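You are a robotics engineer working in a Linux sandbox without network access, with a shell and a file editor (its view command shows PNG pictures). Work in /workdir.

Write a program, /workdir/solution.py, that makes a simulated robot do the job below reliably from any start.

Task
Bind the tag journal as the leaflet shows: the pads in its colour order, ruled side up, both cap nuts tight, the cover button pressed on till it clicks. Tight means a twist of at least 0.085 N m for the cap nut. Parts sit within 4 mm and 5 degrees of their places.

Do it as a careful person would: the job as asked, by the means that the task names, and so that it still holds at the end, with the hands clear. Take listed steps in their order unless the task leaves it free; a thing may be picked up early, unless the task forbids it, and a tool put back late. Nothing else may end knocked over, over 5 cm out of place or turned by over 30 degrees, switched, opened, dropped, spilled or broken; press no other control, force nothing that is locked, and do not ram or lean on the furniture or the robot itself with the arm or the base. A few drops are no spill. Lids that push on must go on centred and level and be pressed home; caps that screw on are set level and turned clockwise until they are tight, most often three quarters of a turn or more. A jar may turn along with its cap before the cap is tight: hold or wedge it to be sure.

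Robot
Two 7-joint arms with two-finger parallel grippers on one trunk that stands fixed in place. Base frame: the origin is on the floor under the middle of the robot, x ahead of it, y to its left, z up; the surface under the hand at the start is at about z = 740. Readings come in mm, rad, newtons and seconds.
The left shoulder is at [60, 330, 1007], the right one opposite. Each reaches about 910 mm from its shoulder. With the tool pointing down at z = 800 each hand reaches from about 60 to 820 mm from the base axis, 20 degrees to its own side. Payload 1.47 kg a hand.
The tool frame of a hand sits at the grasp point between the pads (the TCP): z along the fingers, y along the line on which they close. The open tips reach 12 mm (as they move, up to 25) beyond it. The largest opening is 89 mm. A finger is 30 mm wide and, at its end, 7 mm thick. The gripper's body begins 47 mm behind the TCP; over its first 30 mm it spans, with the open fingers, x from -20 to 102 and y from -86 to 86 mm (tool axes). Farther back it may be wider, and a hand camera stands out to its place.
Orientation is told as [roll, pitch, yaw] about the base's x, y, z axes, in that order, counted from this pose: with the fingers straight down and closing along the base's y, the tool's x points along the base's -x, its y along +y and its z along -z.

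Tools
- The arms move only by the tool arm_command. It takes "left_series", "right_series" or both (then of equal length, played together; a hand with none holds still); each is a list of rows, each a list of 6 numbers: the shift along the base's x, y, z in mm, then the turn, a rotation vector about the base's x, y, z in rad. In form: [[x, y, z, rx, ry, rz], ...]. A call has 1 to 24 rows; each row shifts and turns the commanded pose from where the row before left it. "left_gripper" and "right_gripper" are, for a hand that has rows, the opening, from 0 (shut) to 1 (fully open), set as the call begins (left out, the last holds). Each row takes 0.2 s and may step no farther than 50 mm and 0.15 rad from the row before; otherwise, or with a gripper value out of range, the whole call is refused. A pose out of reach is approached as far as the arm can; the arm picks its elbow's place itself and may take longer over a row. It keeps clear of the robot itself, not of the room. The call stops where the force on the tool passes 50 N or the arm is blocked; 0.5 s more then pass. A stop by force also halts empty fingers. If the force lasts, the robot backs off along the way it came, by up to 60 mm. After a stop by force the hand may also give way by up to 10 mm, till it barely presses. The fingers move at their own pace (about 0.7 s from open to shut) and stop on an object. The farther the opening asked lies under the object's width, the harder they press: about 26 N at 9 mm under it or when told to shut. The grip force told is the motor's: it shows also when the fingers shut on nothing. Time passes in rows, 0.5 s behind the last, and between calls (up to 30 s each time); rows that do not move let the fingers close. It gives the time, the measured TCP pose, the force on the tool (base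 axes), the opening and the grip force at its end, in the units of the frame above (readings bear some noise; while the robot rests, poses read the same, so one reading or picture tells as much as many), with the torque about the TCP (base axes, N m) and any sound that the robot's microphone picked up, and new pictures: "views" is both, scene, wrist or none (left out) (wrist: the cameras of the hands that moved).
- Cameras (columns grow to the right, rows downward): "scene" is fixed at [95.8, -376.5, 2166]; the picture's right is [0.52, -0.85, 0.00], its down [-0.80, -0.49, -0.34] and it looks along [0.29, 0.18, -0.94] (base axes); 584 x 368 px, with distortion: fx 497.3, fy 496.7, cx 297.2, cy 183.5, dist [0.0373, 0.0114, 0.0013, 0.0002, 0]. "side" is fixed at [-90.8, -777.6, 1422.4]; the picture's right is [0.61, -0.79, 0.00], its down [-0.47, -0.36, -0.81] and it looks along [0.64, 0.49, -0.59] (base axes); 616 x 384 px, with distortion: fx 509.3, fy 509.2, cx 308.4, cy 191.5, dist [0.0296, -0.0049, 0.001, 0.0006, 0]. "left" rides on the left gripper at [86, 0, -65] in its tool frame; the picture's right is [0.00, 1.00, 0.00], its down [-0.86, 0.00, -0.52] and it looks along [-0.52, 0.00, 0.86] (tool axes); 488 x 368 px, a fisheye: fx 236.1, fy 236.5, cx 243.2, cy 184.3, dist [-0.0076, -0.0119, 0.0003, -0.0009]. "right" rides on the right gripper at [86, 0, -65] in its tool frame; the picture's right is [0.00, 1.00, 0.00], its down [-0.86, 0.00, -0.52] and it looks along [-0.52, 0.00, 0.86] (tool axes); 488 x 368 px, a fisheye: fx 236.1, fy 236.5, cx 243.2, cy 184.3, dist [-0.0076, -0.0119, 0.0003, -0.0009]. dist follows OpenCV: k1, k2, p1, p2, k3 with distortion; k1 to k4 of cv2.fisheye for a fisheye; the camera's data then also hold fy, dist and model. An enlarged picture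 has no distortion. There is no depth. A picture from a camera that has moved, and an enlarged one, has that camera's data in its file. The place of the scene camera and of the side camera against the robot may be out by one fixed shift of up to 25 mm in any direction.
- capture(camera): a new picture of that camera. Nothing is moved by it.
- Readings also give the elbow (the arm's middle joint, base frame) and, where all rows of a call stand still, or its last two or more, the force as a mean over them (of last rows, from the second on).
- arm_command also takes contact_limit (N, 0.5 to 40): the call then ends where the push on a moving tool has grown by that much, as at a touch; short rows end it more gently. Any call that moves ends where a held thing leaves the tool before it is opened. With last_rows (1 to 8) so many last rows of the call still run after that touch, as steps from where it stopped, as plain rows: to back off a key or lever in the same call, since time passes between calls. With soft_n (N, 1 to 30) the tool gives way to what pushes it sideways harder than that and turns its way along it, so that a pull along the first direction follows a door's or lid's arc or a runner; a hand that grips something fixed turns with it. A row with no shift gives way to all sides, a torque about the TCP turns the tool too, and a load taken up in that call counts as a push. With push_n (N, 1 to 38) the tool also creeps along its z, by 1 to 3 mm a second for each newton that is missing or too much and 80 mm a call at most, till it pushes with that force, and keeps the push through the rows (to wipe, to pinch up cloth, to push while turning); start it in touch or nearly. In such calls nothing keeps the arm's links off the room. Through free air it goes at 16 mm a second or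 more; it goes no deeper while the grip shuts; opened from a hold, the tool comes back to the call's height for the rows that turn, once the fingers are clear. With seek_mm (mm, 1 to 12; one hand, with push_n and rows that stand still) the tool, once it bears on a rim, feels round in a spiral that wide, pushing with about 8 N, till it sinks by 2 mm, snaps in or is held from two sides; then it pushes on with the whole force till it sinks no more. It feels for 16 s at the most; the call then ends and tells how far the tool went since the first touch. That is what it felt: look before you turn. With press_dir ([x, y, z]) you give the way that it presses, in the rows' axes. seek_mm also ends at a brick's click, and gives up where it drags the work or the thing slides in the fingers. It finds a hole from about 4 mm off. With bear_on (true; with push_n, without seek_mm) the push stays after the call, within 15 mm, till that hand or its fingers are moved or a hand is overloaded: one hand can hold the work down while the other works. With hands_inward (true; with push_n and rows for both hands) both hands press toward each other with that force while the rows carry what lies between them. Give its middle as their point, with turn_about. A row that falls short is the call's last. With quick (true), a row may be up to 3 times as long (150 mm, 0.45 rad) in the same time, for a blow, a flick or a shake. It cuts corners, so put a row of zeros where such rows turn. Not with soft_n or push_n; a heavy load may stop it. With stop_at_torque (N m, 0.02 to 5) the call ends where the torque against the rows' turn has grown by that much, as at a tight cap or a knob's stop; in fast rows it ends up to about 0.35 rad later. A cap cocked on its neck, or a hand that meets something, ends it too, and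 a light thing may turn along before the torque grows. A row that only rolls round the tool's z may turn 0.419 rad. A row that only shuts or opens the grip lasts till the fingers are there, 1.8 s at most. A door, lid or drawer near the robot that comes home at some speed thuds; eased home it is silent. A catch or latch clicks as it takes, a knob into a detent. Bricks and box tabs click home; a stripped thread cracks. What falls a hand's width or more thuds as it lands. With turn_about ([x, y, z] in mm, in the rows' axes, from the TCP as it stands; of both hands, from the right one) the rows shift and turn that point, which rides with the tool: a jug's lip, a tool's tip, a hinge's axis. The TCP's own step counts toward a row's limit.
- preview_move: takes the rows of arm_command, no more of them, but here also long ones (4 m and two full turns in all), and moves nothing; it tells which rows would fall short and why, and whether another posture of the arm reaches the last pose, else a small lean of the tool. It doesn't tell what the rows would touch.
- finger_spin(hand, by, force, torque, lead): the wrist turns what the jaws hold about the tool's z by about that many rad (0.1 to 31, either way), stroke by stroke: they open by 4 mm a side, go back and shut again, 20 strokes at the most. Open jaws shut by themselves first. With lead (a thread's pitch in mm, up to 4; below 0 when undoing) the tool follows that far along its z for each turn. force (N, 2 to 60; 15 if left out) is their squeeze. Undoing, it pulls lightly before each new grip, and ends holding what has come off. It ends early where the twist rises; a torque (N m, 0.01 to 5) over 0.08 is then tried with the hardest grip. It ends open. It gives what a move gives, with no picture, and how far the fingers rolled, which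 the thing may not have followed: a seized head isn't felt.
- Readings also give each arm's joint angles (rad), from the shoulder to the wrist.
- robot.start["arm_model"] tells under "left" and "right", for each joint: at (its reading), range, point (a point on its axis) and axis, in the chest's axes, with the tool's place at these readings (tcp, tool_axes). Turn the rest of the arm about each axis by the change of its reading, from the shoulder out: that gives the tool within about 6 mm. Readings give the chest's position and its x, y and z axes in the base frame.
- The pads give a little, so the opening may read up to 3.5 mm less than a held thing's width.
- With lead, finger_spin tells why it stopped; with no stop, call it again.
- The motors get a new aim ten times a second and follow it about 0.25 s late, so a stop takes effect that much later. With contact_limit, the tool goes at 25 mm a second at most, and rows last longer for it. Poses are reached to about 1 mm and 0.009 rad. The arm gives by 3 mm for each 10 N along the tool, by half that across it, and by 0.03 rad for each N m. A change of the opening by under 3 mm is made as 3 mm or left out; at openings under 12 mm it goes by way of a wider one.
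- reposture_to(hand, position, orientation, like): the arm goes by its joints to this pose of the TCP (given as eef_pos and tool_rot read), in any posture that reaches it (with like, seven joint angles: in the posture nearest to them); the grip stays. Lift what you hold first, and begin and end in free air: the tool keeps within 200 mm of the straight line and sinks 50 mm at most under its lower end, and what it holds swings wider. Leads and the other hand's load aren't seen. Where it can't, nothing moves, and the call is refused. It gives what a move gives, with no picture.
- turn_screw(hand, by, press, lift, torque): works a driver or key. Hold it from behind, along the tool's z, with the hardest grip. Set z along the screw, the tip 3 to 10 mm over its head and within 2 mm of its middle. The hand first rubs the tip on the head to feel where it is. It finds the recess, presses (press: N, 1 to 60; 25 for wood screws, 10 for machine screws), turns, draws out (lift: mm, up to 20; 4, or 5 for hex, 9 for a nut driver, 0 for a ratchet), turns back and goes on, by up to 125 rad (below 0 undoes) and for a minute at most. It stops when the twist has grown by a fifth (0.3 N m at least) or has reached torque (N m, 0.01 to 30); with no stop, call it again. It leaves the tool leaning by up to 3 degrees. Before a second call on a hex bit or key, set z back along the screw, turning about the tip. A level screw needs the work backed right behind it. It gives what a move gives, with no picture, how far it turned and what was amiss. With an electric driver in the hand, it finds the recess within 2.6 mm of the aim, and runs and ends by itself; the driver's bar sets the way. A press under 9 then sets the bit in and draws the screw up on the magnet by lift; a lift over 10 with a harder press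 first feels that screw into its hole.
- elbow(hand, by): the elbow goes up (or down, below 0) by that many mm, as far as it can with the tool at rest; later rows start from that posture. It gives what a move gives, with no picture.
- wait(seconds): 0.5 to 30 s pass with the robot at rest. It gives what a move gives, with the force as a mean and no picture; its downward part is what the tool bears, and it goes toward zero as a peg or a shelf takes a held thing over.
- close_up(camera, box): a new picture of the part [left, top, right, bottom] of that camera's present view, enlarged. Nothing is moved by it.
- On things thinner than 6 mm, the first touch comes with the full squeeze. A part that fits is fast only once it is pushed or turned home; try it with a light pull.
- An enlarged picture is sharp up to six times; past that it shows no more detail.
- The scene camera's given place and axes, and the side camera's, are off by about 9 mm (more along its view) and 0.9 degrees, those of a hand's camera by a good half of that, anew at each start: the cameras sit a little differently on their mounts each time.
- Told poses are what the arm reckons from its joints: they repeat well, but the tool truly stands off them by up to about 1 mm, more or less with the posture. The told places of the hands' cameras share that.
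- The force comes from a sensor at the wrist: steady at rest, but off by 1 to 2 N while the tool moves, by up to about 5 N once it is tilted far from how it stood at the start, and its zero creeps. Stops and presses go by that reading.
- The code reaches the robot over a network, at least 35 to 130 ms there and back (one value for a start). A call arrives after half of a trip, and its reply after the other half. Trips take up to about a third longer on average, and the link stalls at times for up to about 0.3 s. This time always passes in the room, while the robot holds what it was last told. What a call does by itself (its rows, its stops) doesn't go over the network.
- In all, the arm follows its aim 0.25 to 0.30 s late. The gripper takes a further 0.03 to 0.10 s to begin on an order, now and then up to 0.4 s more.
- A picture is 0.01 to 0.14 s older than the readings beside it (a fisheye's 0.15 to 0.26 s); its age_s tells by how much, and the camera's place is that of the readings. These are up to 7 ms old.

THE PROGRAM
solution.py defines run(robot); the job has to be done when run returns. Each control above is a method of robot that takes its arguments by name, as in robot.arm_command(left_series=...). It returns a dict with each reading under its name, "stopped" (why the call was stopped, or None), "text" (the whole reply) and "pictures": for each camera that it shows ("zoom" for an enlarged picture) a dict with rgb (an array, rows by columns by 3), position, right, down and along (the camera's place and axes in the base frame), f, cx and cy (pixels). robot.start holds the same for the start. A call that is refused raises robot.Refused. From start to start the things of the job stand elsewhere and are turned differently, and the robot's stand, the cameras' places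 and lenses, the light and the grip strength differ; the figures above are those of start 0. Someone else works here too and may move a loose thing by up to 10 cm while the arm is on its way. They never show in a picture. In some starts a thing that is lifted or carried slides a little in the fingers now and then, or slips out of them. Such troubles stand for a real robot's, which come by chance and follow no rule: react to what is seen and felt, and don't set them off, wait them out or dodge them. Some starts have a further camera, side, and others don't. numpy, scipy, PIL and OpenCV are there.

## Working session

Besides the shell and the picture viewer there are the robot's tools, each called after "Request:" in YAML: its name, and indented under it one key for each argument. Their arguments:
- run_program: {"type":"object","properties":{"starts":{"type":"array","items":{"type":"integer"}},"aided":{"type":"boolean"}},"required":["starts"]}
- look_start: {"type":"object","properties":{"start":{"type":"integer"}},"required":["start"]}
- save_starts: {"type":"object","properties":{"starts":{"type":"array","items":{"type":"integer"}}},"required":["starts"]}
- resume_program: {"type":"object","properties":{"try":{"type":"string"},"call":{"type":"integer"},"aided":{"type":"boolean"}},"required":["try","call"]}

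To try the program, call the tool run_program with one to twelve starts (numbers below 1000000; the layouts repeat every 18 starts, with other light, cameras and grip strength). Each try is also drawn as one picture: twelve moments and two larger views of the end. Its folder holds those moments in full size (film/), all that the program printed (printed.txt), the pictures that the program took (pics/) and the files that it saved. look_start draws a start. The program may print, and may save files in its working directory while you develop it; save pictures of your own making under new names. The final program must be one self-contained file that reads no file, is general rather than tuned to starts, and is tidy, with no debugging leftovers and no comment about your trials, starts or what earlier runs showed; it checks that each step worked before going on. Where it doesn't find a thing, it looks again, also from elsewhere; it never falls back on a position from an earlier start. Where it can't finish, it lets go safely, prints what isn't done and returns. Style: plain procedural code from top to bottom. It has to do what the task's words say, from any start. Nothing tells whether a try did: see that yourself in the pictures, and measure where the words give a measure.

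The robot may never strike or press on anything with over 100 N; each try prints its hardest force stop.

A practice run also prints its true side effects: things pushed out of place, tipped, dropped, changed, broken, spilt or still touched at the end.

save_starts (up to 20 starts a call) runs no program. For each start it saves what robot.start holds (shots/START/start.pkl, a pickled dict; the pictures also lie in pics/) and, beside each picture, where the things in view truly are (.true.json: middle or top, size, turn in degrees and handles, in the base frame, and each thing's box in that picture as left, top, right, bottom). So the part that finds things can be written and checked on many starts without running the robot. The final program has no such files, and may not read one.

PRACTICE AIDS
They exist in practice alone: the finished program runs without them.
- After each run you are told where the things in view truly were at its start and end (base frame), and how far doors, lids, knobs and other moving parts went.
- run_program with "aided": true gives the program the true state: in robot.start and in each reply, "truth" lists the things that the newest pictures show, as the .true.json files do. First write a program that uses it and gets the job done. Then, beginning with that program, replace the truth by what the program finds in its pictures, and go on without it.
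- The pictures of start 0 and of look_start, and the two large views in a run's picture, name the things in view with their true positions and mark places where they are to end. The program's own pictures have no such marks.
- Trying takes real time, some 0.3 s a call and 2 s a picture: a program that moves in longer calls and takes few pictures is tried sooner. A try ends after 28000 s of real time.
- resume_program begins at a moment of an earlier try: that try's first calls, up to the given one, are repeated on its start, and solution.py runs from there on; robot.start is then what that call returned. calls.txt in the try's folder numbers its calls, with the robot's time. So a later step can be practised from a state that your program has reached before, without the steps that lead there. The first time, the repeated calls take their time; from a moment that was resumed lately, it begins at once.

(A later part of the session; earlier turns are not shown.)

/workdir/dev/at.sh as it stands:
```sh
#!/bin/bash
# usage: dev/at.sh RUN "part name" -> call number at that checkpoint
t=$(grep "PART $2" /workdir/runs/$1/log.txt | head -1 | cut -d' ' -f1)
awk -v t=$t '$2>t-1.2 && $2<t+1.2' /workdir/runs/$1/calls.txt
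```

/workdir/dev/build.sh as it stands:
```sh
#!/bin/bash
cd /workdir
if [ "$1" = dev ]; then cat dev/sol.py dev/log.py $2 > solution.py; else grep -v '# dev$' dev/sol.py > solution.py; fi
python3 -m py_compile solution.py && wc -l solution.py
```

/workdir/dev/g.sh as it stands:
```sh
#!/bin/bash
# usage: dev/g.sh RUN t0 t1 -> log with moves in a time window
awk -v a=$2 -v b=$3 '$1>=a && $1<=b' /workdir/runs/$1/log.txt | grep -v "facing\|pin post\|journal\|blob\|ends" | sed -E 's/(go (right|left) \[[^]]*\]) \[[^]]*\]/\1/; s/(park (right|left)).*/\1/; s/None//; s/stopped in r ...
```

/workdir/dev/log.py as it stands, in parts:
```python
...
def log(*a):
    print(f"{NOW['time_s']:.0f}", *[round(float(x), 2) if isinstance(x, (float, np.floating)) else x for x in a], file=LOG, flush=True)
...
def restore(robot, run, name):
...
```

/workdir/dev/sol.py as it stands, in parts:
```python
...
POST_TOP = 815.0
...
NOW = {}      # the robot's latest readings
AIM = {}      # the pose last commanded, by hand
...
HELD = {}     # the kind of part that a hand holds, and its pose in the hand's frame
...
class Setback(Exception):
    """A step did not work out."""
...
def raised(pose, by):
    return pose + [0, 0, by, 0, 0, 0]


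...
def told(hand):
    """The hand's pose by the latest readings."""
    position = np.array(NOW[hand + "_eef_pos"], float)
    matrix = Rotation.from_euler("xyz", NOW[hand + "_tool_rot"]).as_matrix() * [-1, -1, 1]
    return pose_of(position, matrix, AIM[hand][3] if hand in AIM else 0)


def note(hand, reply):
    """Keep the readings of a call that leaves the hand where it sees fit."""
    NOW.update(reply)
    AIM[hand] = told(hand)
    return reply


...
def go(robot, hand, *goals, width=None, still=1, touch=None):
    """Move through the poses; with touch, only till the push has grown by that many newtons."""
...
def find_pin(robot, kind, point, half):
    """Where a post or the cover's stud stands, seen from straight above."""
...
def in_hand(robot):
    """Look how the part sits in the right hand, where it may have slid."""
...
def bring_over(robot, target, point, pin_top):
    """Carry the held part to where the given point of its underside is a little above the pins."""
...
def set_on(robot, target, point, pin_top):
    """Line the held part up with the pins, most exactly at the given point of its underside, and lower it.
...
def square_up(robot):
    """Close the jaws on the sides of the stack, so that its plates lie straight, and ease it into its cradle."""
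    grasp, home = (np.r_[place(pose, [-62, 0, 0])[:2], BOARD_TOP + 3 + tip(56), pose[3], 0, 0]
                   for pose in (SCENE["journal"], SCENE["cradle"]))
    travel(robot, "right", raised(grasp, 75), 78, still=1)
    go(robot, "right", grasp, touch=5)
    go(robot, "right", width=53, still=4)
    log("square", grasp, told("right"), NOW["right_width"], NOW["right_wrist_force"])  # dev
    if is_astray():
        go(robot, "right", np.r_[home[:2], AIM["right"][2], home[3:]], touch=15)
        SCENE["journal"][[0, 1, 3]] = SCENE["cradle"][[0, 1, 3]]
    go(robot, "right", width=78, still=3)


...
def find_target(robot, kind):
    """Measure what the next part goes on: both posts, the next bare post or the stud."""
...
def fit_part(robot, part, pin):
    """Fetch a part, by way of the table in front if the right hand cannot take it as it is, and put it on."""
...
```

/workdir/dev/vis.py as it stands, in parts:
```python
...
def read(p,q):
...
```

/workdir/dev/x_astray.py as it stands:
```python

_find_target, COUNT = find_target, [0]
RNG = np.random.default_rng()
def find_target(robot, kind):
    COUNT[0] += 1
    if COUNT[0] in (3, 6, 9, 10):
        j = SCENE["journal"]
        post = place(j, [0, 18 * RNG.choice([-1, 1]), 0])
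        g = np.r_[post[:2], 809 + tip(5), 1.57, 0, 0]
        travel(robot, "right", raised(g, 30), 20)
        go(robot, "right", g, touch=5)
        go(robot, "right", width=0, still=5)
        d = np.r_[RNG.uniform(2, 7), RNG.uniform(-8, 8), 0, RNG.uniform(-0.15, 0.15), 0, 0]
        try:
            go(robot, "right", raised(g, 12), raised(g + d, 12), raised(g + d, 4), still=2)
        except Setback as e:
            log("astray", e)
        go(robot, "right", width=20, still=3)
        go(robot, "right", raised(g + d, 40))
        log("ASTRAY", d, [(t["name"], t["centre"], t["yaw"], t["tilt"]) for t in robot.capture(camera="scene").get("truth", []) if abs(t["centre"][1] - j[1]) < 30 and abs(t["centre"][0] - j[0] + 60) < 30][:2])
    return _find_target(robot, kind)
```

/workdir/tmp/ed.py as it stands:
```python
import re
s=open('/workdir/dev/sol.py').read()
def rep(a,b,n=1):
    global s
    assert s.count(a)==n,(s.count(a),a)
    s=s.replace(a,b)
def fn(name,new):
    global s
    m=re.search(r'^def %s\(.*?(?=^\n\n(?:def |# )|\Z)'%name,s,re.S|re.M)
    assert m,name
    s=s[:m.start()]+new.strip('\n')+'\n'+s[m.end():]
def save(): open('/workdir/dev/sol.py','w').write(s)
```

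```bash
cd /workdir; python3 dev/miss.py runs/058_* 2>/dev/null; for r in runs/058_*; do echo $r $(grep "true up" $r/log.txt | awk '{print $5}') "|" $(grep " journal" $r/log.txt | sed 's/[][]/ /g' | awk '{print $4}' | head -6); done
```

```text
058_start1812  holeY 0.11±0.50 strip 0.17 nut -0.14 o o o o o o o  o o o 
058_start2016  holeY 0.06±0.27 strip 0.00 nut -0.09 o o o o o xo o o o o o 
058_start2020  holeY 0.06±0.40 strip 0.32 nut 0.16 o o o o o o o o o o o 
058_start2032  holeY -0.06±0.35 strip 0.05 nut 0.10 o o o o o o o o o o o 
058_start3013  holeY 0.12±0.40 strip 0.43 nut -0.03 o o o o o o o o o o o 
058_start4000  holeY 0.08±0.36 strip 0.04 nut -0.15 o o o o o o o o o o o 
runs/058_start1812 -1.31 0.13 -0.02 -0.08 -0.04 0.02 0.01 0.03 | -198.9 -198.97 -200.24 -200.23 -200.36 -200.33
runs/058_start2016 -0.21 -0.14 -0.07 -0.13 0.02 0.09 0.02 0.03 -0.0 | -149.1 -148.97 -149.02 -149.26 -149.23 -149.42
runs/058_start2020 -0.89 0.19 -0.16 -0.09 0.05 -0.02 0.02 0.01 | -198.36 -198.4 -199.06 -198.68 -198.69 -198.88
runs/058_start2032 1.15 -0.22 -0.11 0.16 -0.07 0.04 -0.02 0.02 | -150.52 -150.65 -149.72 -150.01 -150.4 -150.44
runs/058_start3013 -0.86 0.06 -0.05 -0.09 -0.05 0.01 -0.01 0.07 | -199.03 -199.02 -200.17 -200.19 -200.04 -200.33
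runs/058_start4000 -1.6 0.07 -0.16 -0.01 -0.04 0.0 0.0 -0.02 | -198.68 -198.6 -199.79 -199.67 -199.87 -199.97
```

```bash
cd /workdir && cp dev/sol.py dev/sol_v9.py && dev/build.sh dev dev/x_astray.py
```

```text
1387 solution.py
```

Request:
run_program:
  starts: [4000,4001,4003]
  aided: true

```text
start 4000: the program ran to its end; ended at 1625 s after 782 calls; force stops 0; side effects: none; picture: runs/059_start4000/film.png
truly, at the start (base frame, mm): paper pad middle [434.0, 86.0, 757.0], turned -91.0 degrees; paper pad middle [531.0, -419.0, 757.0], turned -89.0 degrees; paper pad middle [438.0, -90.0, 757.0], turned -89.0 degrees; paper pad middle [434.0, 174.0, 757.0], turned -91.0 degrees; paper pad middle [533.0, -595.0, 757.0], turned -89.0 degrees; paper pad middle [532.0, -331.0, 757.0], turned -88.0 degrees; paper pad middle [434.0, -2.0, 757.0], turned -91.0 degrees; cover board middle [531.0, -507.0, 758.0], turned -89.0 degrees; binding strip middle [598.0, 190.0, 756.0], turned -75.0 degrees; cap nut middle [726.0, -51.0, 747.0], turned -33.0 degrees; cap nut middle [681.0, -376.0, 747.0], turned 147.0 degrees; cover button middle [768.0, -533.0, 746.0], turned -59.0 degrees; back board middle [565.0, -200.0, 783.0], turned -90.0 degrees; paper rest middle [528.0, -463.0, 747.0], turned -89.0 degrees; paper rest middle [432.0, 42.0, 747.0], turned -90.0 degrees; fittings board middle [697.0, -500.0, 743.0], turned -90.0 degrees
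truly, at the end (base frame, mm): paper pad middle [566.0, -201.0, 759.0], turned -89.0 degrees; paper pad middle [566.0, -201.0, 765.0], turned -89.0 degrees; paper pad middle [566.0, -201.0, 771.0], turned -89.0 degrees; paper pad middle [566.0, -201.0, 777.0], turned -89.0 degrees; paper pad middle [566.0, -201.0, 783.0], turned -89.0 degrees; paper pad middle [567.0, -201.0, 789.0], turned -89.0 degrees; paper pad middle [566.0, -201.0, 795.0], turned -89.0 degrees; cover board middle [566.0, -201.0, 802.0], turned -90.0 degrees; binding strip middle [628.0, -199.0, 804.0], turned -89.0 degrees; cap nut middle [628.0, -182.0, 814.0], turned -149.0 degrees; cap nut middle [628.0, -218.0, 814.0], turned 56.0 degrees; cover button middle [531.0, -201.0, 808.0], turned 19.0 degrees; paper rest middle [528.0, -463.0, 747.0], turned -89.0 degrees; fittings board middle [697.0, -500.0, 743.0], turned -90.0 degrees
pad 2: stopped in row 4 (right hand): the held thing left the tool
pad 4: stopped in row 15 (right hand): the held thing left the tool
first cap nut: stopped in row 6 (right hand): the held thing left the tool
first cap nut: the post is not seen
first cap nut: the post is not seen
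first cap nut: the post is not seen
first cap nut: the post is not seen
first cap nut: the post is not seen
first cap nut: stopped in row 5 (right hand): the held thing left the tool
The journal is bound.

start 4001: the program ran to its end; ended at 1514 s after 967 calls; force stops 0; side effects: none; picture: runs/059_start4001/film.png
truly, at the start (base frame, mm): paper pad middle [470.0, 62.0, 757.0], turned -74.0 degrees; paper pad middle [612.0, -496.0, 757.0], turned -102.0 degrees; paper pad middle [525.0, -106.0, 757.0], turned -72.0 degrees; paper pad middle [445.0, 146.0, 757.0], turned -74.0 degrees; paper pad middle [574.0, -668.0, 757.0], turned -102.0 degrees; paper pad middle [633.0, -411.0, 757.0], turned -101.0 degrees; paper pad middle [496.0, -23.0, 757.0], turned -74.0 degrees; cover board middle [593.0, -582.0, 758.0], turned -102.0 degrees; binding strip middle [699.0, 100.0, 756.0], turned -68.0 degrees; cap nut middle [803.0, -51.0, 747.0], turned -53.0 degrees; cap nut middle [765.0, -445.0, 747.0], turned -149.0 degrees; cover button middle [760.0, -272.0, 746.0], turned 49.0 degrees; paper rest middle [481.0, 19.0, 747.0], turned -73.0 degrees; back board middle [615.0, -250.0, 783.0], turned -90.0 degrees
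truly, at the end (base frame, mm): paper pad middle [616.0, -249.0, 759.0], turned -90.0 degrees; paper pad middle [616.0, -249.0, 765.0], turned -90.0 degrees; paper pad middle [616.0, -249.0, 771.0], turned -90.0 degrees; paper pad middle [616.0, -249.0, 777.0], turned -90.0 degrees; paper pad middle [616.0, -249.0, 783.0], turned -90.0 degrees; paper pad middle [616.0, -249.0, 789.0], turned -90.0 degrees; paper pad middle [616.0, -249.0, 795.0], turned -90.0 degrees; cover board middle [615.0, -249.0, 802.0], turned -90.0 degrees; binding strip middle [678.0, -249.0, 804.0], turned -90.0 degrees; cap nut middle [678.0, -231.0, 818.0], turned -136.0 degrees; cap nut middle [459.0, -280.0, 747.0], turned -59.0 degrees; cover button middle [760.0, -272.0, 746.0], turned 49.0 degrees; paper rest middle [599.0, -538.0, 747.0], turned -102.0 degrees
first cap nut: stopped in row 6 (right hand): the held thing left the tool
first cap nut: the post is not seen
first cap nut: the post is not seen
first cap nut: the post is not seen
first cap nut: the post is not seen
first cap nut: the post is not seen
first cap nut: the post is not seen
first cap nut: the post is not seen
first cap nut: the post is not seen
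first cap nut: the post is not seen
first cap nut: the post is not seen
first cap nut: the post is not seen
first cap nut: the post is not seen
first cap nut: the post is not seen
first cap nut: the post is not seen
first cap nut: the post is not seen
Not done: first cap nut, second cap nut, button

start 4003: the program ran to its end; ended at 1200 s after 529 calls; force stops 0; side effects: none; picture: runs/059_start4003/film.png
truly, at the start (base frame, mm): paper pad middle [493.0, 117.0, 757.0], turned -101.0 degrees; paper pad middle [492.0, -409.0, 757.0], turned -112.0 degrees; paper pad middle [467.0, -58.0, 757.0], turned -98.0 degrees; paper pad middle [507.0, 203.0, 757.0], turned -101.0 degrees; paper pad middle [425.0, -572.0, 757.0], turned -112.0 degrees; paper pad middle [528.0, -329.0, 757.0], turned -111.0 degrees; paper pad middle [478.0, 30.0, 757.0], turned -101.0 degrees; cover board middle [458.0, -491.0, 758.0], turned -112.0 degrees; binding strip middle [635.0, 40.0, 756.0], turned -61.0 degrees; cap nut middle [687.0, -197.0, 747.0], turned -116.0 degrees; cap nut middle [702.0, -99.0, 747.0], turned -156.0 degrees; cover button middle [668.0, -622.0, 750.0], turned -80.0 degrees; back board middle [565.0, -200.0, 783.0], turned -90.0 degrees; paper rest middle [484.0, 74.0, 747.0], turned -100.0 degrees; fittings board middle [652.0, 9.0, 747.0], turned -61.0 degrees; paper rest middle [472.0, -449.0, 747.0], turned -112.0 degrees
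truly, at the end (base frame, mm): paper pad middle [566.0, -200.0, 759.0], turned -91.0 degrees; paper pad middle [566.0, -200.0, 765.0], turned -90.0 degrees; paper pad middle [566.0, -200.0, 771.0], turned -90.0 degrees; paper pad middle [566.0, -200.0, 777.0], turned -90.0 degrees; paper pad middle [566.0, -200.0, 783.0], turned -90.0 degrees; paper pad middle [566.0, -200.0, 789.0], turned -90.0 degrees; paper pad middle [566.0, -200.0, 795.0], turned -90.0 degrees; cover board middle [565.0, -200.0, 802.0], turned -90.0 degrees; binding strip middle [627.0, -199.0, 804.0], turned -90.0 degrees; cap nut middle [628.0, -182.0, 814.0], turned -131.0 degrees; cap nut middle [628.0, -218.0, 814.0], turned 171.0 degrees; cover button middle [530.0, -200.0, 808.0], turned -150.0 degrees; paper rest middle [472.0, -449.0, 747.0], turned -112.0 degrees; fittings board middle [677.0, -540.0, 743.0], turned -80.0 degrees
first cap nut: stopped in row 6 (right hand): the held thing left the tool
The journal is bound.
```

```bash
cd /workdir && for r in 059_start4000 059_start4001 059_start4003; do echo $r; grep -A1 "ASTRAY" runs/$r/log.txt | grep ASTRAY | cut -c1-200; done; t=$(grep "SETBACK first cap nut stopped" runs/059_start4001/log.txt | head -1 | cut -d' ' -f1);  awk -v a=$((t-45)) -v b=$((t+110)) '$1>=a && $1<=b' runs/059_start4001/log.txt | sed -E 's/(go (right|left) \[[^]]*\]) \[[^]]*\]/\1/; s/None//' | sed 's/\. /  /g; s/ -0\b/ 0/g; s/[][(),]/ /g; s/  */ /g' | cut -c1-150
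```

```text
059_start4000
235 ASTRAY [ 5.08 -2.02  0.   -0.03  0.    0.  ] [('paper pad', [572.0, -201.0, 762.0], -91.0, 0), ('paper pad', [572.0, -200.0, 768.0], -91.0, 0)]
426 ASTRAY [ 3.14 -5.31  0.   -0.04  0.    0.  ] [('paper pad', [571.0, -201.0, 761.0], -91.0, 2), ('paper pad', [571.0, -201.0, 767.0], -91.0, 2)]
570 ASTRAY [ 5.33  0.77  0.   -0.08  0.    0.  ] [('paper pad', [573.0, -200.0, 761.0], -90.0, 1), ('paper pad', [573.0, -200.0, 767.0], -90.0, 1)]
683 ASTRAY [ 3.68 -6.86  0.   -0.11  0.    0.  ] [('paper pad', [572.0, -203.0, 761.0], -93.0, 2), ('paper pad', [572.0, -203.0, 767.0], -93.0, 2)]
059_start4001
206 ASTRAY [ 3.9  -6.58  0.    0.05  0.    0.  ] [('paper pad', [624.0, -254.0, 761.0], -93.0, 2), ('paper pad', [623.0, -254.0, 767.0], -93.0, 2)]
362 ASTRAY [6.84 1.56 0.   0.14 0.   0.  ] [('paper pad', [626.0, -248.0, 761.0], -88.0, 2), ('paper pad', [625.0, -248.0, 767.0], -88.0, 2)]
503 ASTRAY [ 3.   -2.67  0.    0.02  0.    0.  ] [('paper pad', [619.0, -251.0, 761.0], -91.0, 2), ('paper pad', [619.0, -251.0, 767.0], -91.0, 2)]
627 ASTRAY [ 4.28 -0.    0.   -0.04  0.    0.  ] [('paper pad', [620.0, -250.0, 761.0], -90.0, 1), ('paper pad', [620.0, -250.0, 767.0], -90.0, 1)]
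059_start4003
208 ASTRAY [4.53 1.44 0.   0.06 0.   0.  ] [('paper pad', [572.0, -198.0, 761.0], -89.0, 2), ('paper pad', [572.0, -199.0, 767.0], -89.0, 2)]
349 ASTRAY [ 3.87 -4.23  0.    0.08  0.    0.  ] [('paper pad', [571.0, -202.0, 761.0], -91.0, 2), ('paper pad', [571.0, -202.0, 767.0], -91.0, 2)]
490 ASTRAY [ 6.38 -7.45  0.   -0.03  0.    0.  ] [('paper pad', [578.0, -204.0, 761.0], -94.0, 2), ('paper pad', [578.0, -204.0, 767.0], -94.0, 2)]
632 ASTRAY [3.86 1.16 0.   0.11 0.   0.  ] [('paper pad', [572.0, -198.0, 761.0], -89.0, 2), ('paper pad', [572.0, -198.0, 767.0], -89.0, 2)]
671 go right 618.2 41 799.1 0.7 0.45 0 14.0 -0.5 0.1 0.3 
673 go right 618.5 41.9 773.8 0.7 0.45 0 14.0 -0.4 0.2 0.1 stopped in row 11 right hand : the force on the tool changed by as much as was asked; the c
673 aside right 618.31 40.88 769.28 0.7 0.45 0 4.52
674 go right 618.5 41.9 773.8 0.7 0.45 0 14.0 -0.4 0.1 0.3 
676 go right 618.5 42 773.8 0.7 0.45 0 23.9 -0.4 0.0 0.2 
677 go right 618.9 42.4 799 0.7 0.45 0 23.9 -0.5 0.1 0.1 
678 go right 618.7 42.1 875.6 0.7 0.45 0 88.8 -0.6 0.1 0.2 
679 go right 618.7 42 934.9 0.7 0.45 0 88.8 -0.4 0.1 0.2 
682 park right 379.5 -539.8 1020 0 0 0 -0.54 0.32 0.04 2.21 0.01 1.25 0.57 
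688 go right 564.8 -2.4 828.5 0.58 0.25 0 88.8 -0.4 0.3 0.3 
689 go right 564.8 -2.4 828.7 0.58 0.25 0 88.8 -0.3 0.3 0.2 
689 inspect first cap nut 620 40 748. array 620 41 748 0 0.79 
692 go right 525.2 32.2 829.2 0.58 0.25 0 88.8 -0.5 0.3 0.2 
692 blob 6.52
692 blob 6.6
692 stance nut 0.0 0.03 619.96 40.94 754.29 0 0 0 
692 measure nut 619.99 40.89 751.77 0 0 0 1. 
692 grasp nut 0.01 right 619.99 40.89 769.27 0.52 0 0 True
695 go right 619.8 40.4 819.6 0.52 0 0 26.5 -0.3 0.3 0.2 
698 go right 619.9 41.1 769.7 0.52 0 0 26.5 -0.3 0.2 0.2 
700 go right 620.6 40.6 770.3 0.52 0 0 13.6 -0.1 0.6 0.6 
700 pick nut right 619.99 40.89 769.27 0.52 0 0 0.43 13.6
704 go right 678.2 -231.2 860.3 0 0 0 13.6 -0.2 0.5 0.3 
704 in hand nut 0.3 0.03 -18.23 0 0.01 0 0.08 0.52 0.93 0 0.01 0 0.92 
705 go right 677.7 -231.5 850.9 0 0 0 13.6 -0.3 0.3 0.4 
706 go right 677.8 -231.4 851.3 0 0 0 13.6 -0.4 0.3 0.3 
707 go right 678.7 -232.4 851.2 0 0 0 13.6 -0.3 0.2 0.3 
708 go right 679.4 -231.4 851 0 0 0.01 13.6 -0.5 0.3 0.5 
709 go right 677.8 -231.4 851 0 0 0 13.6 -0.5 0.4 0.4 
709 line up -0.61 0.27 8.77 -0 0 0. 
710 go right 678.1 -231.6 844.9 0 0 0 13.6 -0.1 0.4 0.1 stopped in row 4 right hand : the force on the tool changed by as much as was asked; the comma
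710 lower 2.67 True
712 nut pushed 678.3 -231.4 844.8 0 0 0 -2.7 0.2 4.5 2.57
714 go right 591.3 -236.1 874.2 0 0 0 4.8 -0.4 0.4 0.0 stopped in row 6 right hand : the held thing left the tool; the commanded pose is now the measu
714 SETBACK first cap nut stopped in row 6 right hand : the held thing left the tool
715 go right 591.2 -236.4 935.4 0 0 0 4.8 -0.5 0.3 0.3 
718 park right 381 -538.9 1020.1 0 0 0 -0.56 0.32 0.02 2.21 0.01 1.25 0.57 
722 go right 523.8 -253.4 896.4 0.17 0.25 0 88.3 -0.4 0.1 0.3 
722 inspect first cap nut 591.3 -236.1 815 array 567.3 -219.1 815 0 0.33 
726 go right 565.2 -1.3 829.1 0.58 0.25 0 88.3 -0.2 0.3 0.0 
726 inspect first cap nut 619.99 40.89 748 
730 go right 501.6 -238 896.8 0.22 0.25 0.01 88.3 -0.3 0.3 0.1 
730 inspect first cap nut 567.3 -219.1 815 array 555.3 -214.1 815 0 0.36 array 648.3 -214.1 815 0 0.11 
732 go right 489.4 -234.5 840.4 0.23 0.25 0 88.3 -0.4 0.3 0.3 
732 inspect first cap nut 555.3 -214.1 759 array 555.3 -214.1 815 0 0.45 
734 go right 463.6 -188.4 896.8 0.23 0.25 0 88.3 -0.3 0.1 0.1 
734 blob 3.8
740 go right 738.4 -79.8 829.4 0.36 0.25 0 88.3 -0.2 0.3 0.3 
740 inspect first cap nut 801.58 -51.89 748 
745 go right 698.2 -437.2 829.8 0.16 0.25 0 88.3 -0.3 0.3 0.2 
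745 inspect first cap nut 767.18 -444.59 748 array 766.18 -444.59 748 0 0.8 
748 go right 690.6 -385.9 829.4 0.16 0.25 0 88.3 -0.3 0.3 0.2 
748 blob 6.55
748 blob 6.92
748 stance nut 0.0 0.1 766.16 -444.74 753.25 0 0 0 
748 measure nut 766.18 -444.7 751.48 0 0 0 1. 
748 grasp nut 2.61 right 766.57 -444.8 772.57 0.26 0.3 0 False
751 go right 766.3 -444.5 822.6 0.26 0.3 0 26.5 -0.7 0.4 0.6 
755 go right 766.8 -444.3 773.2 0.26 0.3 0 26.5 -0.2 0.4 0.1 
756 go right 766.8 -444.4 773.3 0.26 0.3 0 13.6 -0.2 0.2 0.0 
756 pick nut right 766.57 -444.8 772.57 0.26 0.3 0 0.63 13.6
760 go right 438.5 -279.6 798.5 1.4 0.29 0 13.6 -0.2 0.3 0.3 
763 go right 440 -278.7 773 1.4 0.3 0 13.6 -0.3 0.4 0.1 stopped in row 10 right hand : the force on the tool changed by as much as was asked; the comm
763 aside right 439.59 -279.4 768.59 1.4 0.3 0 4.41
764 go right 438.9 -279.6 773.9 1.4 0.3 0 13.6 -0.3 0.4 0.4 
766 go right 438.9 -279.5 773.8 1.4 0.3 0 23.9 -0.2 0.2 0.2 
766 go right 439.9 -279.4 798.5 1.4 0.3 0 23.9 -0.3 0.1 0.3 
768 go right 439.6 -279.5 875.1 1.4 0.3 0.01 88.8 -0.2 0.3 0.2 
769 go right 439.5 -279 935 1.4 0.3 0.01 88.8 -0.2 0.3 0.3 
772 park right 380.1 -540.4 1020.3 0 0 0 -0.53 0.32 0.04 2.21 0.01 1.25 0.57 
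776 go right 380.4 -246.4 828.8 0.57 0.25 0 88.8 -0.4 0.2 0.0 
776 inspect first cap nut 440 -280 748. array 439 -280 748 0 0.84 
779 go right 357.3 -198.6 829.2 0.57 0.25 0 88.8 -0.3 0.2 0.0 
779 blob 6.59
779 blob 6.67
779 stance nut 0.0 0.16 439.15 -280.17 754.36 0 0 0 
779 measure nut 439.18 -280.22 752.04 0 0 0 0.97 
779 grasp nut 0.01 right 439.18 -280.22 769.27 0 0 0 True
783 go right 438.4 -279.9 818.9 0 0 0 26.5 -0.4 0.2 0.3 
786 go right 438.8 -280.3 769.6 0 0 0 26.5 -0.4 0.1 0.1 
788 go right 438.7 -280.4 769.5 0 0 0 14.0 -0.4 0.2 0.1 
788 pick nut right 439.18 -280.22 769.27 0 0 0 0.33 14.0
792 go right 677.6 -232.2 859.6 0 0 0 14.0 -0.4 0.1 0.2 
792 in hand nut 0.38 0.11 -17.47 0 0.01 0 -0.1 0.07 0.97 0 0.01 0 0.9 
793 go right 678.4 -231.7 854.5 0 0 0 14.0 -1.5 0.7 5.7 
794 go right 678.5 -231.7 854.4 0 0 0 14.0 -1.7 0.2 8.0 
795 go right 679.2 -231.3 854 0 0 0 14.0 -1.6 0.1 10.0 
796 go right 679.3 -231.2 853.7 0 0 0 14.0 -0.5 0.1 10.8 
797 go right 678.9 -231.6 852.8 0 0.01 0 14.0 1.3 0.3 10.7 
797 line up 1.36 0.01 11.34 -0 0.01 0 
798 go right 678.7 -231.4 846.5 0 0.01 0 13.6 -0.8 0.1 1.3 stopped in row 5 right hand : the force on the tool changed by as much as was asked; the co
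798 lower 5.04 True
800 nut pushed 678.9 -231.2 846.6 0 0.01 0 -1.9 0.2 4.7 5.14
802 go right 590.8 -236.4 873.2 0 0 0 13.6 -0.3 0.2 0.3 
802 pin post 674.94 -227.64 813 0.39 0.65
804 go right 591.2 -236 860.1 0 0 0 13.6 -0.2 0.1 0.2 
804 pin post 674.72 -227.62 813 0.43 0.58
806 go right 591.5 -236.1 890 0 0 0 13.6 -0.4 0.2 0.4 
806 pin post 674.61 -228.04 813 0.39 0.52
808 go right 590.6 -235.6 876.5 0 0 0 13.6 -0.2 0.2 0.2 
808 pin post 674.21 -228.17 813 0.42 0.4
808 SETBACK first cap nut the post is not seen
811 go right 459.5 -280 794.7 0 0 0 13.6 -0.3 0.3 0.1 
813 go right 460.6 -279.9 765.6 0 0 0 13.6 -0.3 0.2 0.5 stopped in row 11 right hand : the force on the tool changed by as much as was asked; the comm
813 aside right 459.75 -280.11 765.38 0 0.01 0 0.22
814 go right 460.7 -279.9 765.6 0 0 0 13.6 -0.3 0.2 0.2 
816 go right 460 -279.5 765.3 0 0 0 23.7 -0.4 0.3 0.0 
817 go right 459.5 -280.1 791.3 0 0 0 23.7 -0.2 0.1 0.2 
818 go right 459.8 -279.8 874.9 0 0 0 88.8 -0.2 0.3 0.2 
820 go right 459.6 -279.6 935.4 0 0 0 88.8 -0.2 0.3 0.3 
821 park right 379.7 -541.1 1019.9 0 0 0 -0.56 0.32 0.02 2.21 0.01 1.25 0.58 
```

```bash
cd /workdir && for g in 048 050 052 057 058 059; do echo -n "$g: "; cat runs/${g}_*/log.txt | grep -B1 "nut pushed" | grep "lower\|pushed" | awk '/lower/{printf "%s>", $3} /pushed/{printf "%s  ", $NF}'; echo; done; dev/g.sh 059_start4001 627 668 | head -40; grep "journal" runs/059_start4001/log.txt | tail -8
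```

```text
048: -0.34>4.5]  -0.76>5.5]  0.12>5.2]  -0.24>4.9]  0.21>5.1]  0.36>5.0]  -0.52>5.6]  -0.6>4.6]  -0.05>4.2]  2.24>3.0]  0.05>4.7]  -0.25>5.0]  -0.11>4.6]  -1.75>4.8]  -2.49>4.7]  0.17>4.5]  0.06>4.6]  0.1>4.5]  1.01>4.2]  -0.42>5.3]  -0.53>5.1]  -0.59>4.4]  -0.2>4.6]  -0.52>5.1]  -0.29>4.9]  
050: 0.04>-0.06  -0.03>-0.03  -0.21>-0.31  -0.79>-1.09  -0.02>-0.12  -0.02>-0.42  0.03>-0.07  -0.1>-0.7  -0.57>-0.67  -0.25>-0.35  -0.72>-0.82  -0.59>-0.69  0.25>0.15  0.02>-0.08  0.27>0.27  -0.06>-0.06  0.24>0.24  0.04>-0.66  -0.99>-1.09  -0.29>-0.79  -0.99>-1.09  -0.27>-0.67  -0.74>-0.84  -0.58>-0.58  
052: -0.84>-0.84  -0.02>-0.42  0.03>-0.07  -0.38>-0.38  -0.71>-1.01  -1.71>-1.81  -0.61>-0.71  -0.65>-0.65  -0.5>-0.6  -0.21>-1.01  0.01>-0.09  -0.25>-0.35  
057: 3.45>3.25  3.2>3.0  3.06>2.96  -0.71>-0.91  3.76>3.56  3.14>3.04  3.01>2.81  -0.46>-0.46  
058: -0.56>-0.66  -0.64>-0.74  -0.38>-0.48  -0.44>-0.54  0.25>0.15  0.01>0.01  0.17>0.07  -0.22>-0.22  -0.39>-0.49  0.22>0.12  -0.19>-0.29  -0.26>-0.36  
059: 3.02>2.92  6.16>6.16  5.54>5.44  6.84>6.54  6.26>5.96  4.58>4.38  -0.74>-1.84  2.67>2.57  5.04>5.14  4.52>4.52  5.81>5.71  4.71>4.91  5.01>5.01  5.33>5.43  6.63>6.53  5.13>5.13  4.87>4.87  4.76>4.86  5.09>5.19  4.94>5.04  6.02>5.82  4.8>4.9  5.16>5.06  2.43>2.33  -0.52>-0.62  
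627 go right 681.1 -267 874.3 1.53 0 0 20.0 -0.6 0.3 0.2 
627 ASTRAY 4.28 0 0 0.04 0 0 'paper pad' 620.0 -250.0 761.0 -90.0 1 'paper pad' 620.0 -250.0 767.0 -90.0 1 
630 go right 588.5 -271.5 876.7 0 0 0 20.0 -0.3 0.0 0.1 
632 go right 593.9 -272.1 860.8 0 0 0 20.0 -0.3 0.2 0.4 
634 go right 589 -235.1 877.4 0 0 0 20.0 -0.3 0.2 0.2 
636 go right 593.9 -236.2 860.8 0 0 0 20.0 -0.3 0.0 0.1 
638 go right 620.6 -249.7 856 0 0 0 77.5 -0.2 0.0 0.3 
643 go right 620.3 -249.9 780.9 0 0 0 77.5 -0.3 0.1 0.3 
645 go right 619.7 -249.3 781.1 0.01 0 0 55.9 -0.3 0.1 0.4 
645 square 619.77 -249.33 780.88 0 0 0 619.7 -249.3 781.1 0.01 0 0 55.9 -0.3 0.1 0.4 
646 go right 616 -250.1 781.1 0 0 0 55.9 0.7 0.3 0.3 
648 go right 616 -250.1 781.2 0 0 0 78.4 -0.5 0.0 0.3 
650 go right 589.5 -236.2 876.9 0 0 0 78.4 -0.2 0.0 0.3 
656 go right 738.1 -80.2 829.3 0.36 0.25 0.01 88.3 -0.3 0.1 0.4 
656 inspect first cap nut 801.58 -51.89 748 array 803.58 -50.89 748 0 0.77 
659 go right 709.6 -37.2 829.8 0.36 0.25 0 88.3 -0.3 0.0 0.3 
659 stance nut 0.0 0.09 803.87 -50.87 753.64 0 0 0 
659 measure nut 803.79 -50.91 751.74 0 0 0 0.98 
659 grasp nut 2.91 right 802.22 -51.34 773.28 0.26 0.45 0 False
662 go right 802.1 -51.6 822.8 0.27 0.45 0.01 26.5 -0.3 0.1 0.2 
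666 go right 802 -51.8 773.9 0.26 0.45 0 26.5 -0.1 0.2 0.3 
668 go right 802.1 -51.8 774 0.26 0.45 0 14.0 -0.3 0.3 0.2 
668 pick nut right 802.22 -51.34 773.28 0.26 0.45 0 0.62 14.0
336 journal [ 678.49 -249.5   780.     -0.      0.      0.  ] 36.01
376 journal [ 686.5  -246.05  786.      0.04    0.      0.  ] 36.29
392 journal [ 677.73 -249.51  786.     -0.      0.      0.  ] 36.12
427 journal [ 677.69 -249.23  792.      0.      0.      0.  ] 35.95
459 journal [ 677.64 -249.29  798.      0.      0.      0.  ] 36.08
513 journal [ 680.79 -250.66  802.     -0.01    0.      0.  ] 36.19
529 journal [ 676.89 -249.07  802.      0.      0.      0.  ] 35.98
636 journal [ 681.77 -249.54  807.     -0.      0.      0.  ] 36.03
```

```bash
cd /workdir && dev/at.sh 058_start4000 "first cap nut"; cat dev/x_resume.py; cat > tmp/x.py <<'E'

def run(robot):
    todo = restore(robot, "058_start4000", "first cap nut")
    NOW.update(robot.start)
    post = find_target(robot, "nut")
    global set_nut
    def set_nut(robot, post):
        for nudge in ((2.0, 0), (0, -3), (0, 0)):
            target, mouth = np.r_[post[:2] + nudge, POST_TOP - 4 + 13, 0, 0, 0], np.array([0, 0, -13])
            bring_over(robot, target, mouth, POST_TOP)
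            in_hand(robot)
            height = set_on(robot, target, mouth, POST_TOP)
            a = AIM["right"]
            r = note("right", robot.arm_command(right_series=[[0.0] * 6] * 6, push_n=6, seek_mm=4))
            print(nudge, round(height, 2), (AIM["right"] - a).round(2), r["stopped"], r["text"].split("\n")[-2:], r["right_wrist_force"], r["time_s"])
            go(robot, "right", raised(AIM["right"], 8), still=4)
            print("   lifted", NOW["right_wrist_force"], NOW["right_width"])
        raise Setback("end")
    try:
        fit_part(robot, todo[0], post)
    except Setback as e:
        print(e)
E
dev/build.sh dev tmp/x.py
```

```text
300 485.6 s arm_command
301 485.7 s close_up

def run_from(robot, run, name, only=99):
    todo = restore(robot, run, name)
    for hand in SHOULDERS: note(hand, robot.start)
    try:
        for part in todo[:only]:
            checkpoint([part])
            pin = persist(robot, part[0], find_target, part[1])
            persist(robot, part[0], fit_part, part, pin)
        clear_hands(robot, "end")
    except Setback as e:
        print("not done", e)
1388 solution.py
```

Request:
resume_program:
  try: "runs/058_start4000"
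  call: 301
  aided: true

```text
start 4000: the program crashed; ended at 503 s after 10 calls; force stops 0; side effects: none; picture: runs/060_start4000/film.png
truly, at the start (base frame, mm): paper pad middle [434.0, 86.0, 757.0], turned -91.0 degrees; paper pad middle [531.0, -419.0, 757.0], turned -89.0 degrees; paper pad middle [438.0, -90.0, 757.0], turned -89.0 degrees; paper pad middle [434.0, 174.0, 757.0], turned -91.0 degrees; paper pad middle [533.0, -595.0, 757.0], turned -89.0 degrees; paper pad middle [532.0, -331.0, 757.0], turned -88.0 degrees; paper pad middle [434.0, -2.0, 757.0], turned -91.0 degrees; cover board middle [531.0, -507.0, 758.0], turned -89.0 degrees; binding strip middle [598.0, 190.0, 756.0], turned -75.0 degrees; cap nut middle [726.0, -51.0, 747.0], turned -33.0 degrees; cap nut middle [681.0, -376.0, 747.0], turned 147.0 degrees; cover button middle [768.0, -533.0, 746.0], turned -59.0 degrees; back board middle [565.0, -200.0, 783.0], turned -90.0 degrees; paper rest middle [528.0, -463.0, 747.0], turned -89.0 degrees; paper rest middle [432.0, 42.0, 747.0], turned -90.0 degrees; fittings board middle [697.0, -500.0, 743.0], turned -90.0 degrees
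truly, at the end (base frame, mm): paper pad middle [565.0, -200.0, 759.0], turned -89.0 degrees; paper pad middle [566.0, -200.0, 765.0], turned -89.0 degrees; paper pad middle [565.0, -200.0, 771.0], turned -89.0 degrees; paper pad middle [565.0, -200.0, 777.0], turned -89.0 degrees; paper pad middle [565.0, -200.0, 783.0], turned -89.0 degrees; paper pad middle [565.0, -200.0, 789.0], turned -89.0 degrees; paper pad middle [565.0, -200.0, 795.0], turned -89.0 degrees; cover board middle [565.0, -202.0, 802.0], turned -88.0 degrees; binding strip middle [627.0, -200.0, 804.0], turned -88.0 degrees; cap nut middle [726.0, -51.0, 747.0], turned -33.0 degrees; cap nut middle [681.0, -376.0, 747.0], turned 147.0 degrees; cover button middle [768.0, -533.0, 746.0], turned -59.0 degrees; back board middle [565.0, -200.0, 783.0], turned -90.0 degrees; paper rest middle [432.0, 42.0, 747.0], turned -90.0 degrees; paper rest middle [528.0, -463.0, 747.0], turned -89.0 degrees; leaflet middle [890.0, -195.0, 873.0], turned -90.0 degrees
Traceback (most recent call last):
  File "solution.py", line 1386, in run
    fit_part(robot, todo[0], post)
    ~~~~~~~~^^^^^^^^^^^^^^^^^^^^^^
  File "solution.py", line 1248, in fit_part
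    kind, pose, pic = locate(robot, part)
                      ~~~~~~^^^^^^^^^^^^^
  File "solution.py", line 840, in locate
    places = [(2, pose) for pose in LEADS[name]]
                                    ~~~~~^^^^^^
KeyError: 'first cap nut'
```

```bash
cd /workdir && sed -i 's/    NOW.update(robot.start)/    NOW.update(robot.start); LEADS["first cap nut"] = []/' tmp/x.py && dev/build.sh dev tmp/x.py
```

```text
1388 solution.py
```

Request:
resume_program:
  try: "runs/058_start4000"
  call: 301
  aided: true

```text
start 4000: the program ran to its end; ended at 576 s after 38 calls; force stops 0; side effects: journal nut is still touched; picture: runs/061_start4000/film.png
truly, at the start (base frame, mm): paper pad middle [434.0, 86.0, 757.0], turned -91.0 degrees; paper pad middle [531.0, -419.0, 757.0], turned -89.0 degrees; paper pad middle [438.0, -90.0, 757.0], turned -89.0 degrees; paper pad middle [434.0, 174.0, 757.0], turned -91.0 degrees; paper pad middle [533.0, -595.0, 757.0], turned -89.0 degrees; paper pad middle [532.0, -331.0, 757.0], turned -88.0 degrees; paper pad middle [434.0, -2.0, 757.0], turned -91.0 degrees; cover board middle [531.0, -507.0, 758.0], turned -89.0 degrees; binding strip middle [598.0, 190.0, 756.0], turned -75.0 degrees; cap nut middle [726.0, -51.0, 747.0], turned -33.0 degrees; cap nut middle [681.0, -376.0, 747.0], turned 147.0 degrees; cover button middle [768.0, -533.0, 746.0], turned -59.0 degrees; back board middle [565.0, -200.0, 783.0], turned -90.0 degrees; paper rest middle [528.0, -463.0, 747.0], turned -89.0 degrees; paper rest middle [432.0, 42.0, 747.0], turned -90.0 degrees; fittings board middle [697.0, -500.0, 743.0], turned -90.0 degrees
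truly, at the end (base frame, mm): paper pad middle [572.0, -199.0, 769.0], turned -90.0 degrees; paper pad middle [572.0, -199.0, 775.0], turned -90.0 degrees; paper pad middle [570.0, -199.0, 781.0], turned -90.0 degrees; paper pad middle [570.0, -199.0, 787.0], turned -90.0 degrees; paper pad middle [568.0, -199.0, 793.0], turned -90.0 degrees; paper pad middle [568.0, -199.0, 799.0], turned -90.0 degrees; paper pad middle [567.0, -199.0, 805.0], turned -90.0 degrees; cover board middle [566.0, -202.0, 812.0], turned -88.0 degrees; binding strip middle [627.0, -200.0, 823.0], turned -88.0 degrees; cap nut middle [726.0, -51.0, 747.0], turned -33.0 degrees; cap nut middle [625.0, -181.0, 837.0], turned 136.0 degrees; cover button middle [768.0, -533.0, 746.0], turned -59.0 degrees; back board middle [568.0, -199.0, 794.0], turned -90.0 degrees; leaflet middle [890.0, -195.0, 873.0], turned -90.0 degrees; paper rest middle [432.0, 42.0, 747.0], turned -90.0 degrees; paper rest middle [528.0, -463.0, 747.0], turned -89.0 degrees
(2.0, 0) 2.1 [-0.2  -0.7  -4.8  -0.    0.01  0.01] None ['chest position: [0.1, -0.1, 1007.0]', 'chest axes: [[1.0, 0.0, -0.0001], [0.0, 1.0, 0.0], [0.0001, 0.0, 1.0]]'] [6.7, -0.1, 4.0] 544.7
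   lifted [5.1, 0.6, 0.0] 13.6
(0, -3) 4.05 [ 2.3   2.3  -2.1   0.02 -0.01 -0.01] None ['chest position: [-0.1, -0.1, 1007.0]', 'chest axes: [[1.0, 0.0, 0.0001], [0.0, 1.0, 0.0], [-0.0001, 0.0, 1.0]]'] [1.0, -0.5, 5.3] 572.1
   lifted [-0.4, 0.6, -2.9] 13.6
it does not sit in the fingers as it should
```

```bash
cd /workdir && python3 - <<'E'
exec(open('/workdir/tmp/ed.py').read())
E
dev/g.sh 061_start4000 530 580; sed -i 's/r\["text"\].split("\\n")\[-2:\]/[l for l in r["text"].split("\\n") if not re.match("(left|right|chest|time)[_ ]", l)]/; s/for nudge in ((2.0, 0), (0, -3), (0, 0)):/for nudge in ((0, -3), (0, 0)):/' tmp/x.py; sed -i 's/            bring_over(robot, target, mouth, POST_TOP)/            if nudge[1]: bring_over(robot, target, mouth, POST_TOP)/; s/            in_hand(robot)/            if nudge[1]: in_hand(robot)/' tmp/x.py; dev/build.sh dev tmp/x.py
```

```text
546 go right 627.9 -182.7 843.3 0 0.01 0 13.6 5.1 0.6 0.0 
548 go right 624.8 -184.3 857 0 0.01 0 13.6 -0.2 0.8 -2.3 
548 in hand nut -2.02 0.27 -14.69 0 0.15 0.01 -1.5 0.46 2.81 0 0.14 0 0.58 0.6 0.95 
550 go right 626.8 -184.3 846.6 0 0.01 0 13.6 1.8 1.0 -1.3 
551 go right 626.8 -185 846.6 0 0 0 13.6 0.8 1.2 -1.9 
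552 go right 627.7 -185.3 846.4 0 0 0 13.6 -0.4 0.4 -2.4 
553 go right 627.8 -185.2 846.7 0 0 0 13.6 -0.2 0.6 -2.5 
554 go right 628.4 -184.5 848 0.01 0 0 13.6 0.0 0.6 -2.5 
554 line up 0.24 0.34 9.45 0.01 0 0 
555 go right 629.1 -184.8 842.6 0.01 0 0 13.6 0.6 1.0 0.8 TOUCH 
555 lower 4.05 True
574 go right 629.1 -181.8 844.1 0.02 0 0.01 13.6 -0.4 0.6 -2.9 
576 go right 631.7 -181.9 855.8 0 0.15 0 13.6 0.3 0.7 -2.3 
576 in hand nut 0.81 0.37 -13.37 0 0.12 0 1.2 0.1 1.31 0 0.03 0.01 0.58 0.4 0.43 0.53 0.5 0.58 0.55 
1388 solution.py
```

Request:
resume_program:
  try: "runs/058_start4000"
  call: 301
  aided: true

```text
start 4000: the program ran to its end; ended at 570 s after 32 calls; force stops 0; side effects: journal nut is still touched; picture: runs/062_start4000/film.png
truly, at the start (base frame, mm): paper pad middle [434.0, 86.0, 757.0], turned -91.0 degrees; paper pad middle [531.0, -419.0, 757.0], turned -89.0 degrees; paper pad middle [438.0, -90.0, 757.0], turned -89.0 degrees; paper pad middle [434.0, 174.0, 757.0], turned -91.0 degrees; paper pad middle [533.0, -595.0, 757.0], turned -89.0 degrees; paper pad middle [532.0, -331.0, 757.0], turned -88.0 degrees; paper pad middle [434.0, -2.0, 757.0], turned -91.0 degrees; cover board middle [531.0, -507.0, 758.0], turned -89.0 degrees; binding strip middle [598.0, 190.0, 756.0], turned -75.0 degrees; cap nut middle [726.0, -51.0, 747.0], turned -33.0 degrees; cap nut middle [681.0, -376.0, 747.0], turned 147.0 degrees; cover button middle [768.0, -533.0, 746.0], turned -59.0 degrees; back board middle [565.0, -200.0, 783.0], turned -90.0 degrees; paper rest middle [528.0, -463.0, 747.0], turned -89.0 degrees; paper rest middle [432.0, 42.0, 747.0], turned -90.0 degrees; fittings board middle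 [697.0, -500.0, 743.0], turned -90.0 degrees
truly, at the end (base frame, mm): paper pad middle [566.0, -199.0, 760.0], turned -89.0 degrees; paper pad middle [567.0, -199.0, 766.0], turned -90.0 degrees; paper pad middle [566.0, -199.0, 772.0], turned -90.0 degrees; paper pad middle [566.0, -199.0, 778.0], turned -90.0 degrees; paper pad middle [566.0, -199.0, 784.0], turned -90.0 degrees; paper pad middle [565.0, -199.0, 790.0], turned -90.0 degrees; paper pad middle [566.0, -199.0, 796.0], turned -90.0 degrees; cover board middle [565.0, -201.0, 803.0], turned -88.0 degrees; binding strip middle [627.0, -199.0, 806.0], turned -88.0 degrees; cap nut middle [726.0, -51.0, 747.0], turned -33.0 degrees; cap nut middle [627.0, -180.0, 820.0], turned 136.0 degrees; cover button middle [768.0, -533.0, 746.0], turned -59.0 degrees; back board middle [565.0, -199.0, 784.0], turned -90.0 degrees; leaflet middle [890.0, -195.0, 873.0], turned -90.0 degrees; paper rest middle [432.0, 42.0, 747.0], turned -90.0 degrees; paper rest middle [528.0, -463.0, 747.0], turned -89.0 degrees
(0, -3) 3.19 [-0.2   2.1  -5.3   0.    0.01  0.  ] None ['the right tool went since the first touch: [-0.1, 1.8, -5.1]'] [0.2, 1.6, 7.0] 544.0
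   lifted [2.7, 2.8, -1.3] 13.6
(0, 0) -2.41 [ 2.   0.8 -2.3 -0.   0.  -0. ] None ['the right tool went since the first touch: [1.9, 0.8, -2.4]'] [-5.4, -2.0, 7.9] 568.4
   lifted [-2.2, -1.5, -4.0] 13.6
end
```

```bash
cd /workdir && python3 - <<'E'
exec(open('/workdir/tmp/ed.py').read())
fn('set_nut','''def set_nut(robot, post):
    """Stand the held cap nut on its post and press it down lightly, feeling for the thread if it bears too high."""
    target, mouth = np.r_[post[:2], POST_TOP - 4 + 13, 0, 0, 0], np.array([0, 0, -13])
    bring_over(robot, target, mouth, POST_TOP)
    in_hand(robot)
    height = set_on(robot, target, mouth, POST_TOP)
    if height < -5:
        post[:] = find_pin(robot, "post", post, 5)
        raise Setback("it does not meet its post")
    before = AIM["right"]  # dev
    feel = {"seek_mm": 4} if height > 1.3 else {}
    note("right", robot.arm_command(right_series=[[0.0] * 6] * 6, push_n=5, **feel))
    log("nut pushed", feel, told("right") - before, NOW["right_wrist_force"], height)  # dev
    go(robot, "right", width=22, still=3)
    del HELD["right"]
''')
rep('''        go(robot, "right", np.r_[home[:2], AIM["right"][2], home[3:]], touch=15)
''','''        home[2] = AIM["right"][2]
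        go(robot, "right", home + np.sign(home - grasp) * [1.8, 1.2, 0, 0.01, 0, 0], touch=15)
        go(robot, "right", home)
''')
save()
E
cat >> dev/x_astray.py <<'E'
_set_on = set_on
def set_on(robot, target, point, pin_top):
    if HELD["right"][0] == "nut":
        a = RNG.uniform(0, 6.3)
        target = target + RNG.uniform(1.5, 3) * np.r_[np.cos(a), np.sin(a), 0, 0, 0, 0]
    return _set_on(robot, target, point, pin_top)
E
dev/build.sh dev dev/x_astray.py
```

```text
1392 solution.py
```

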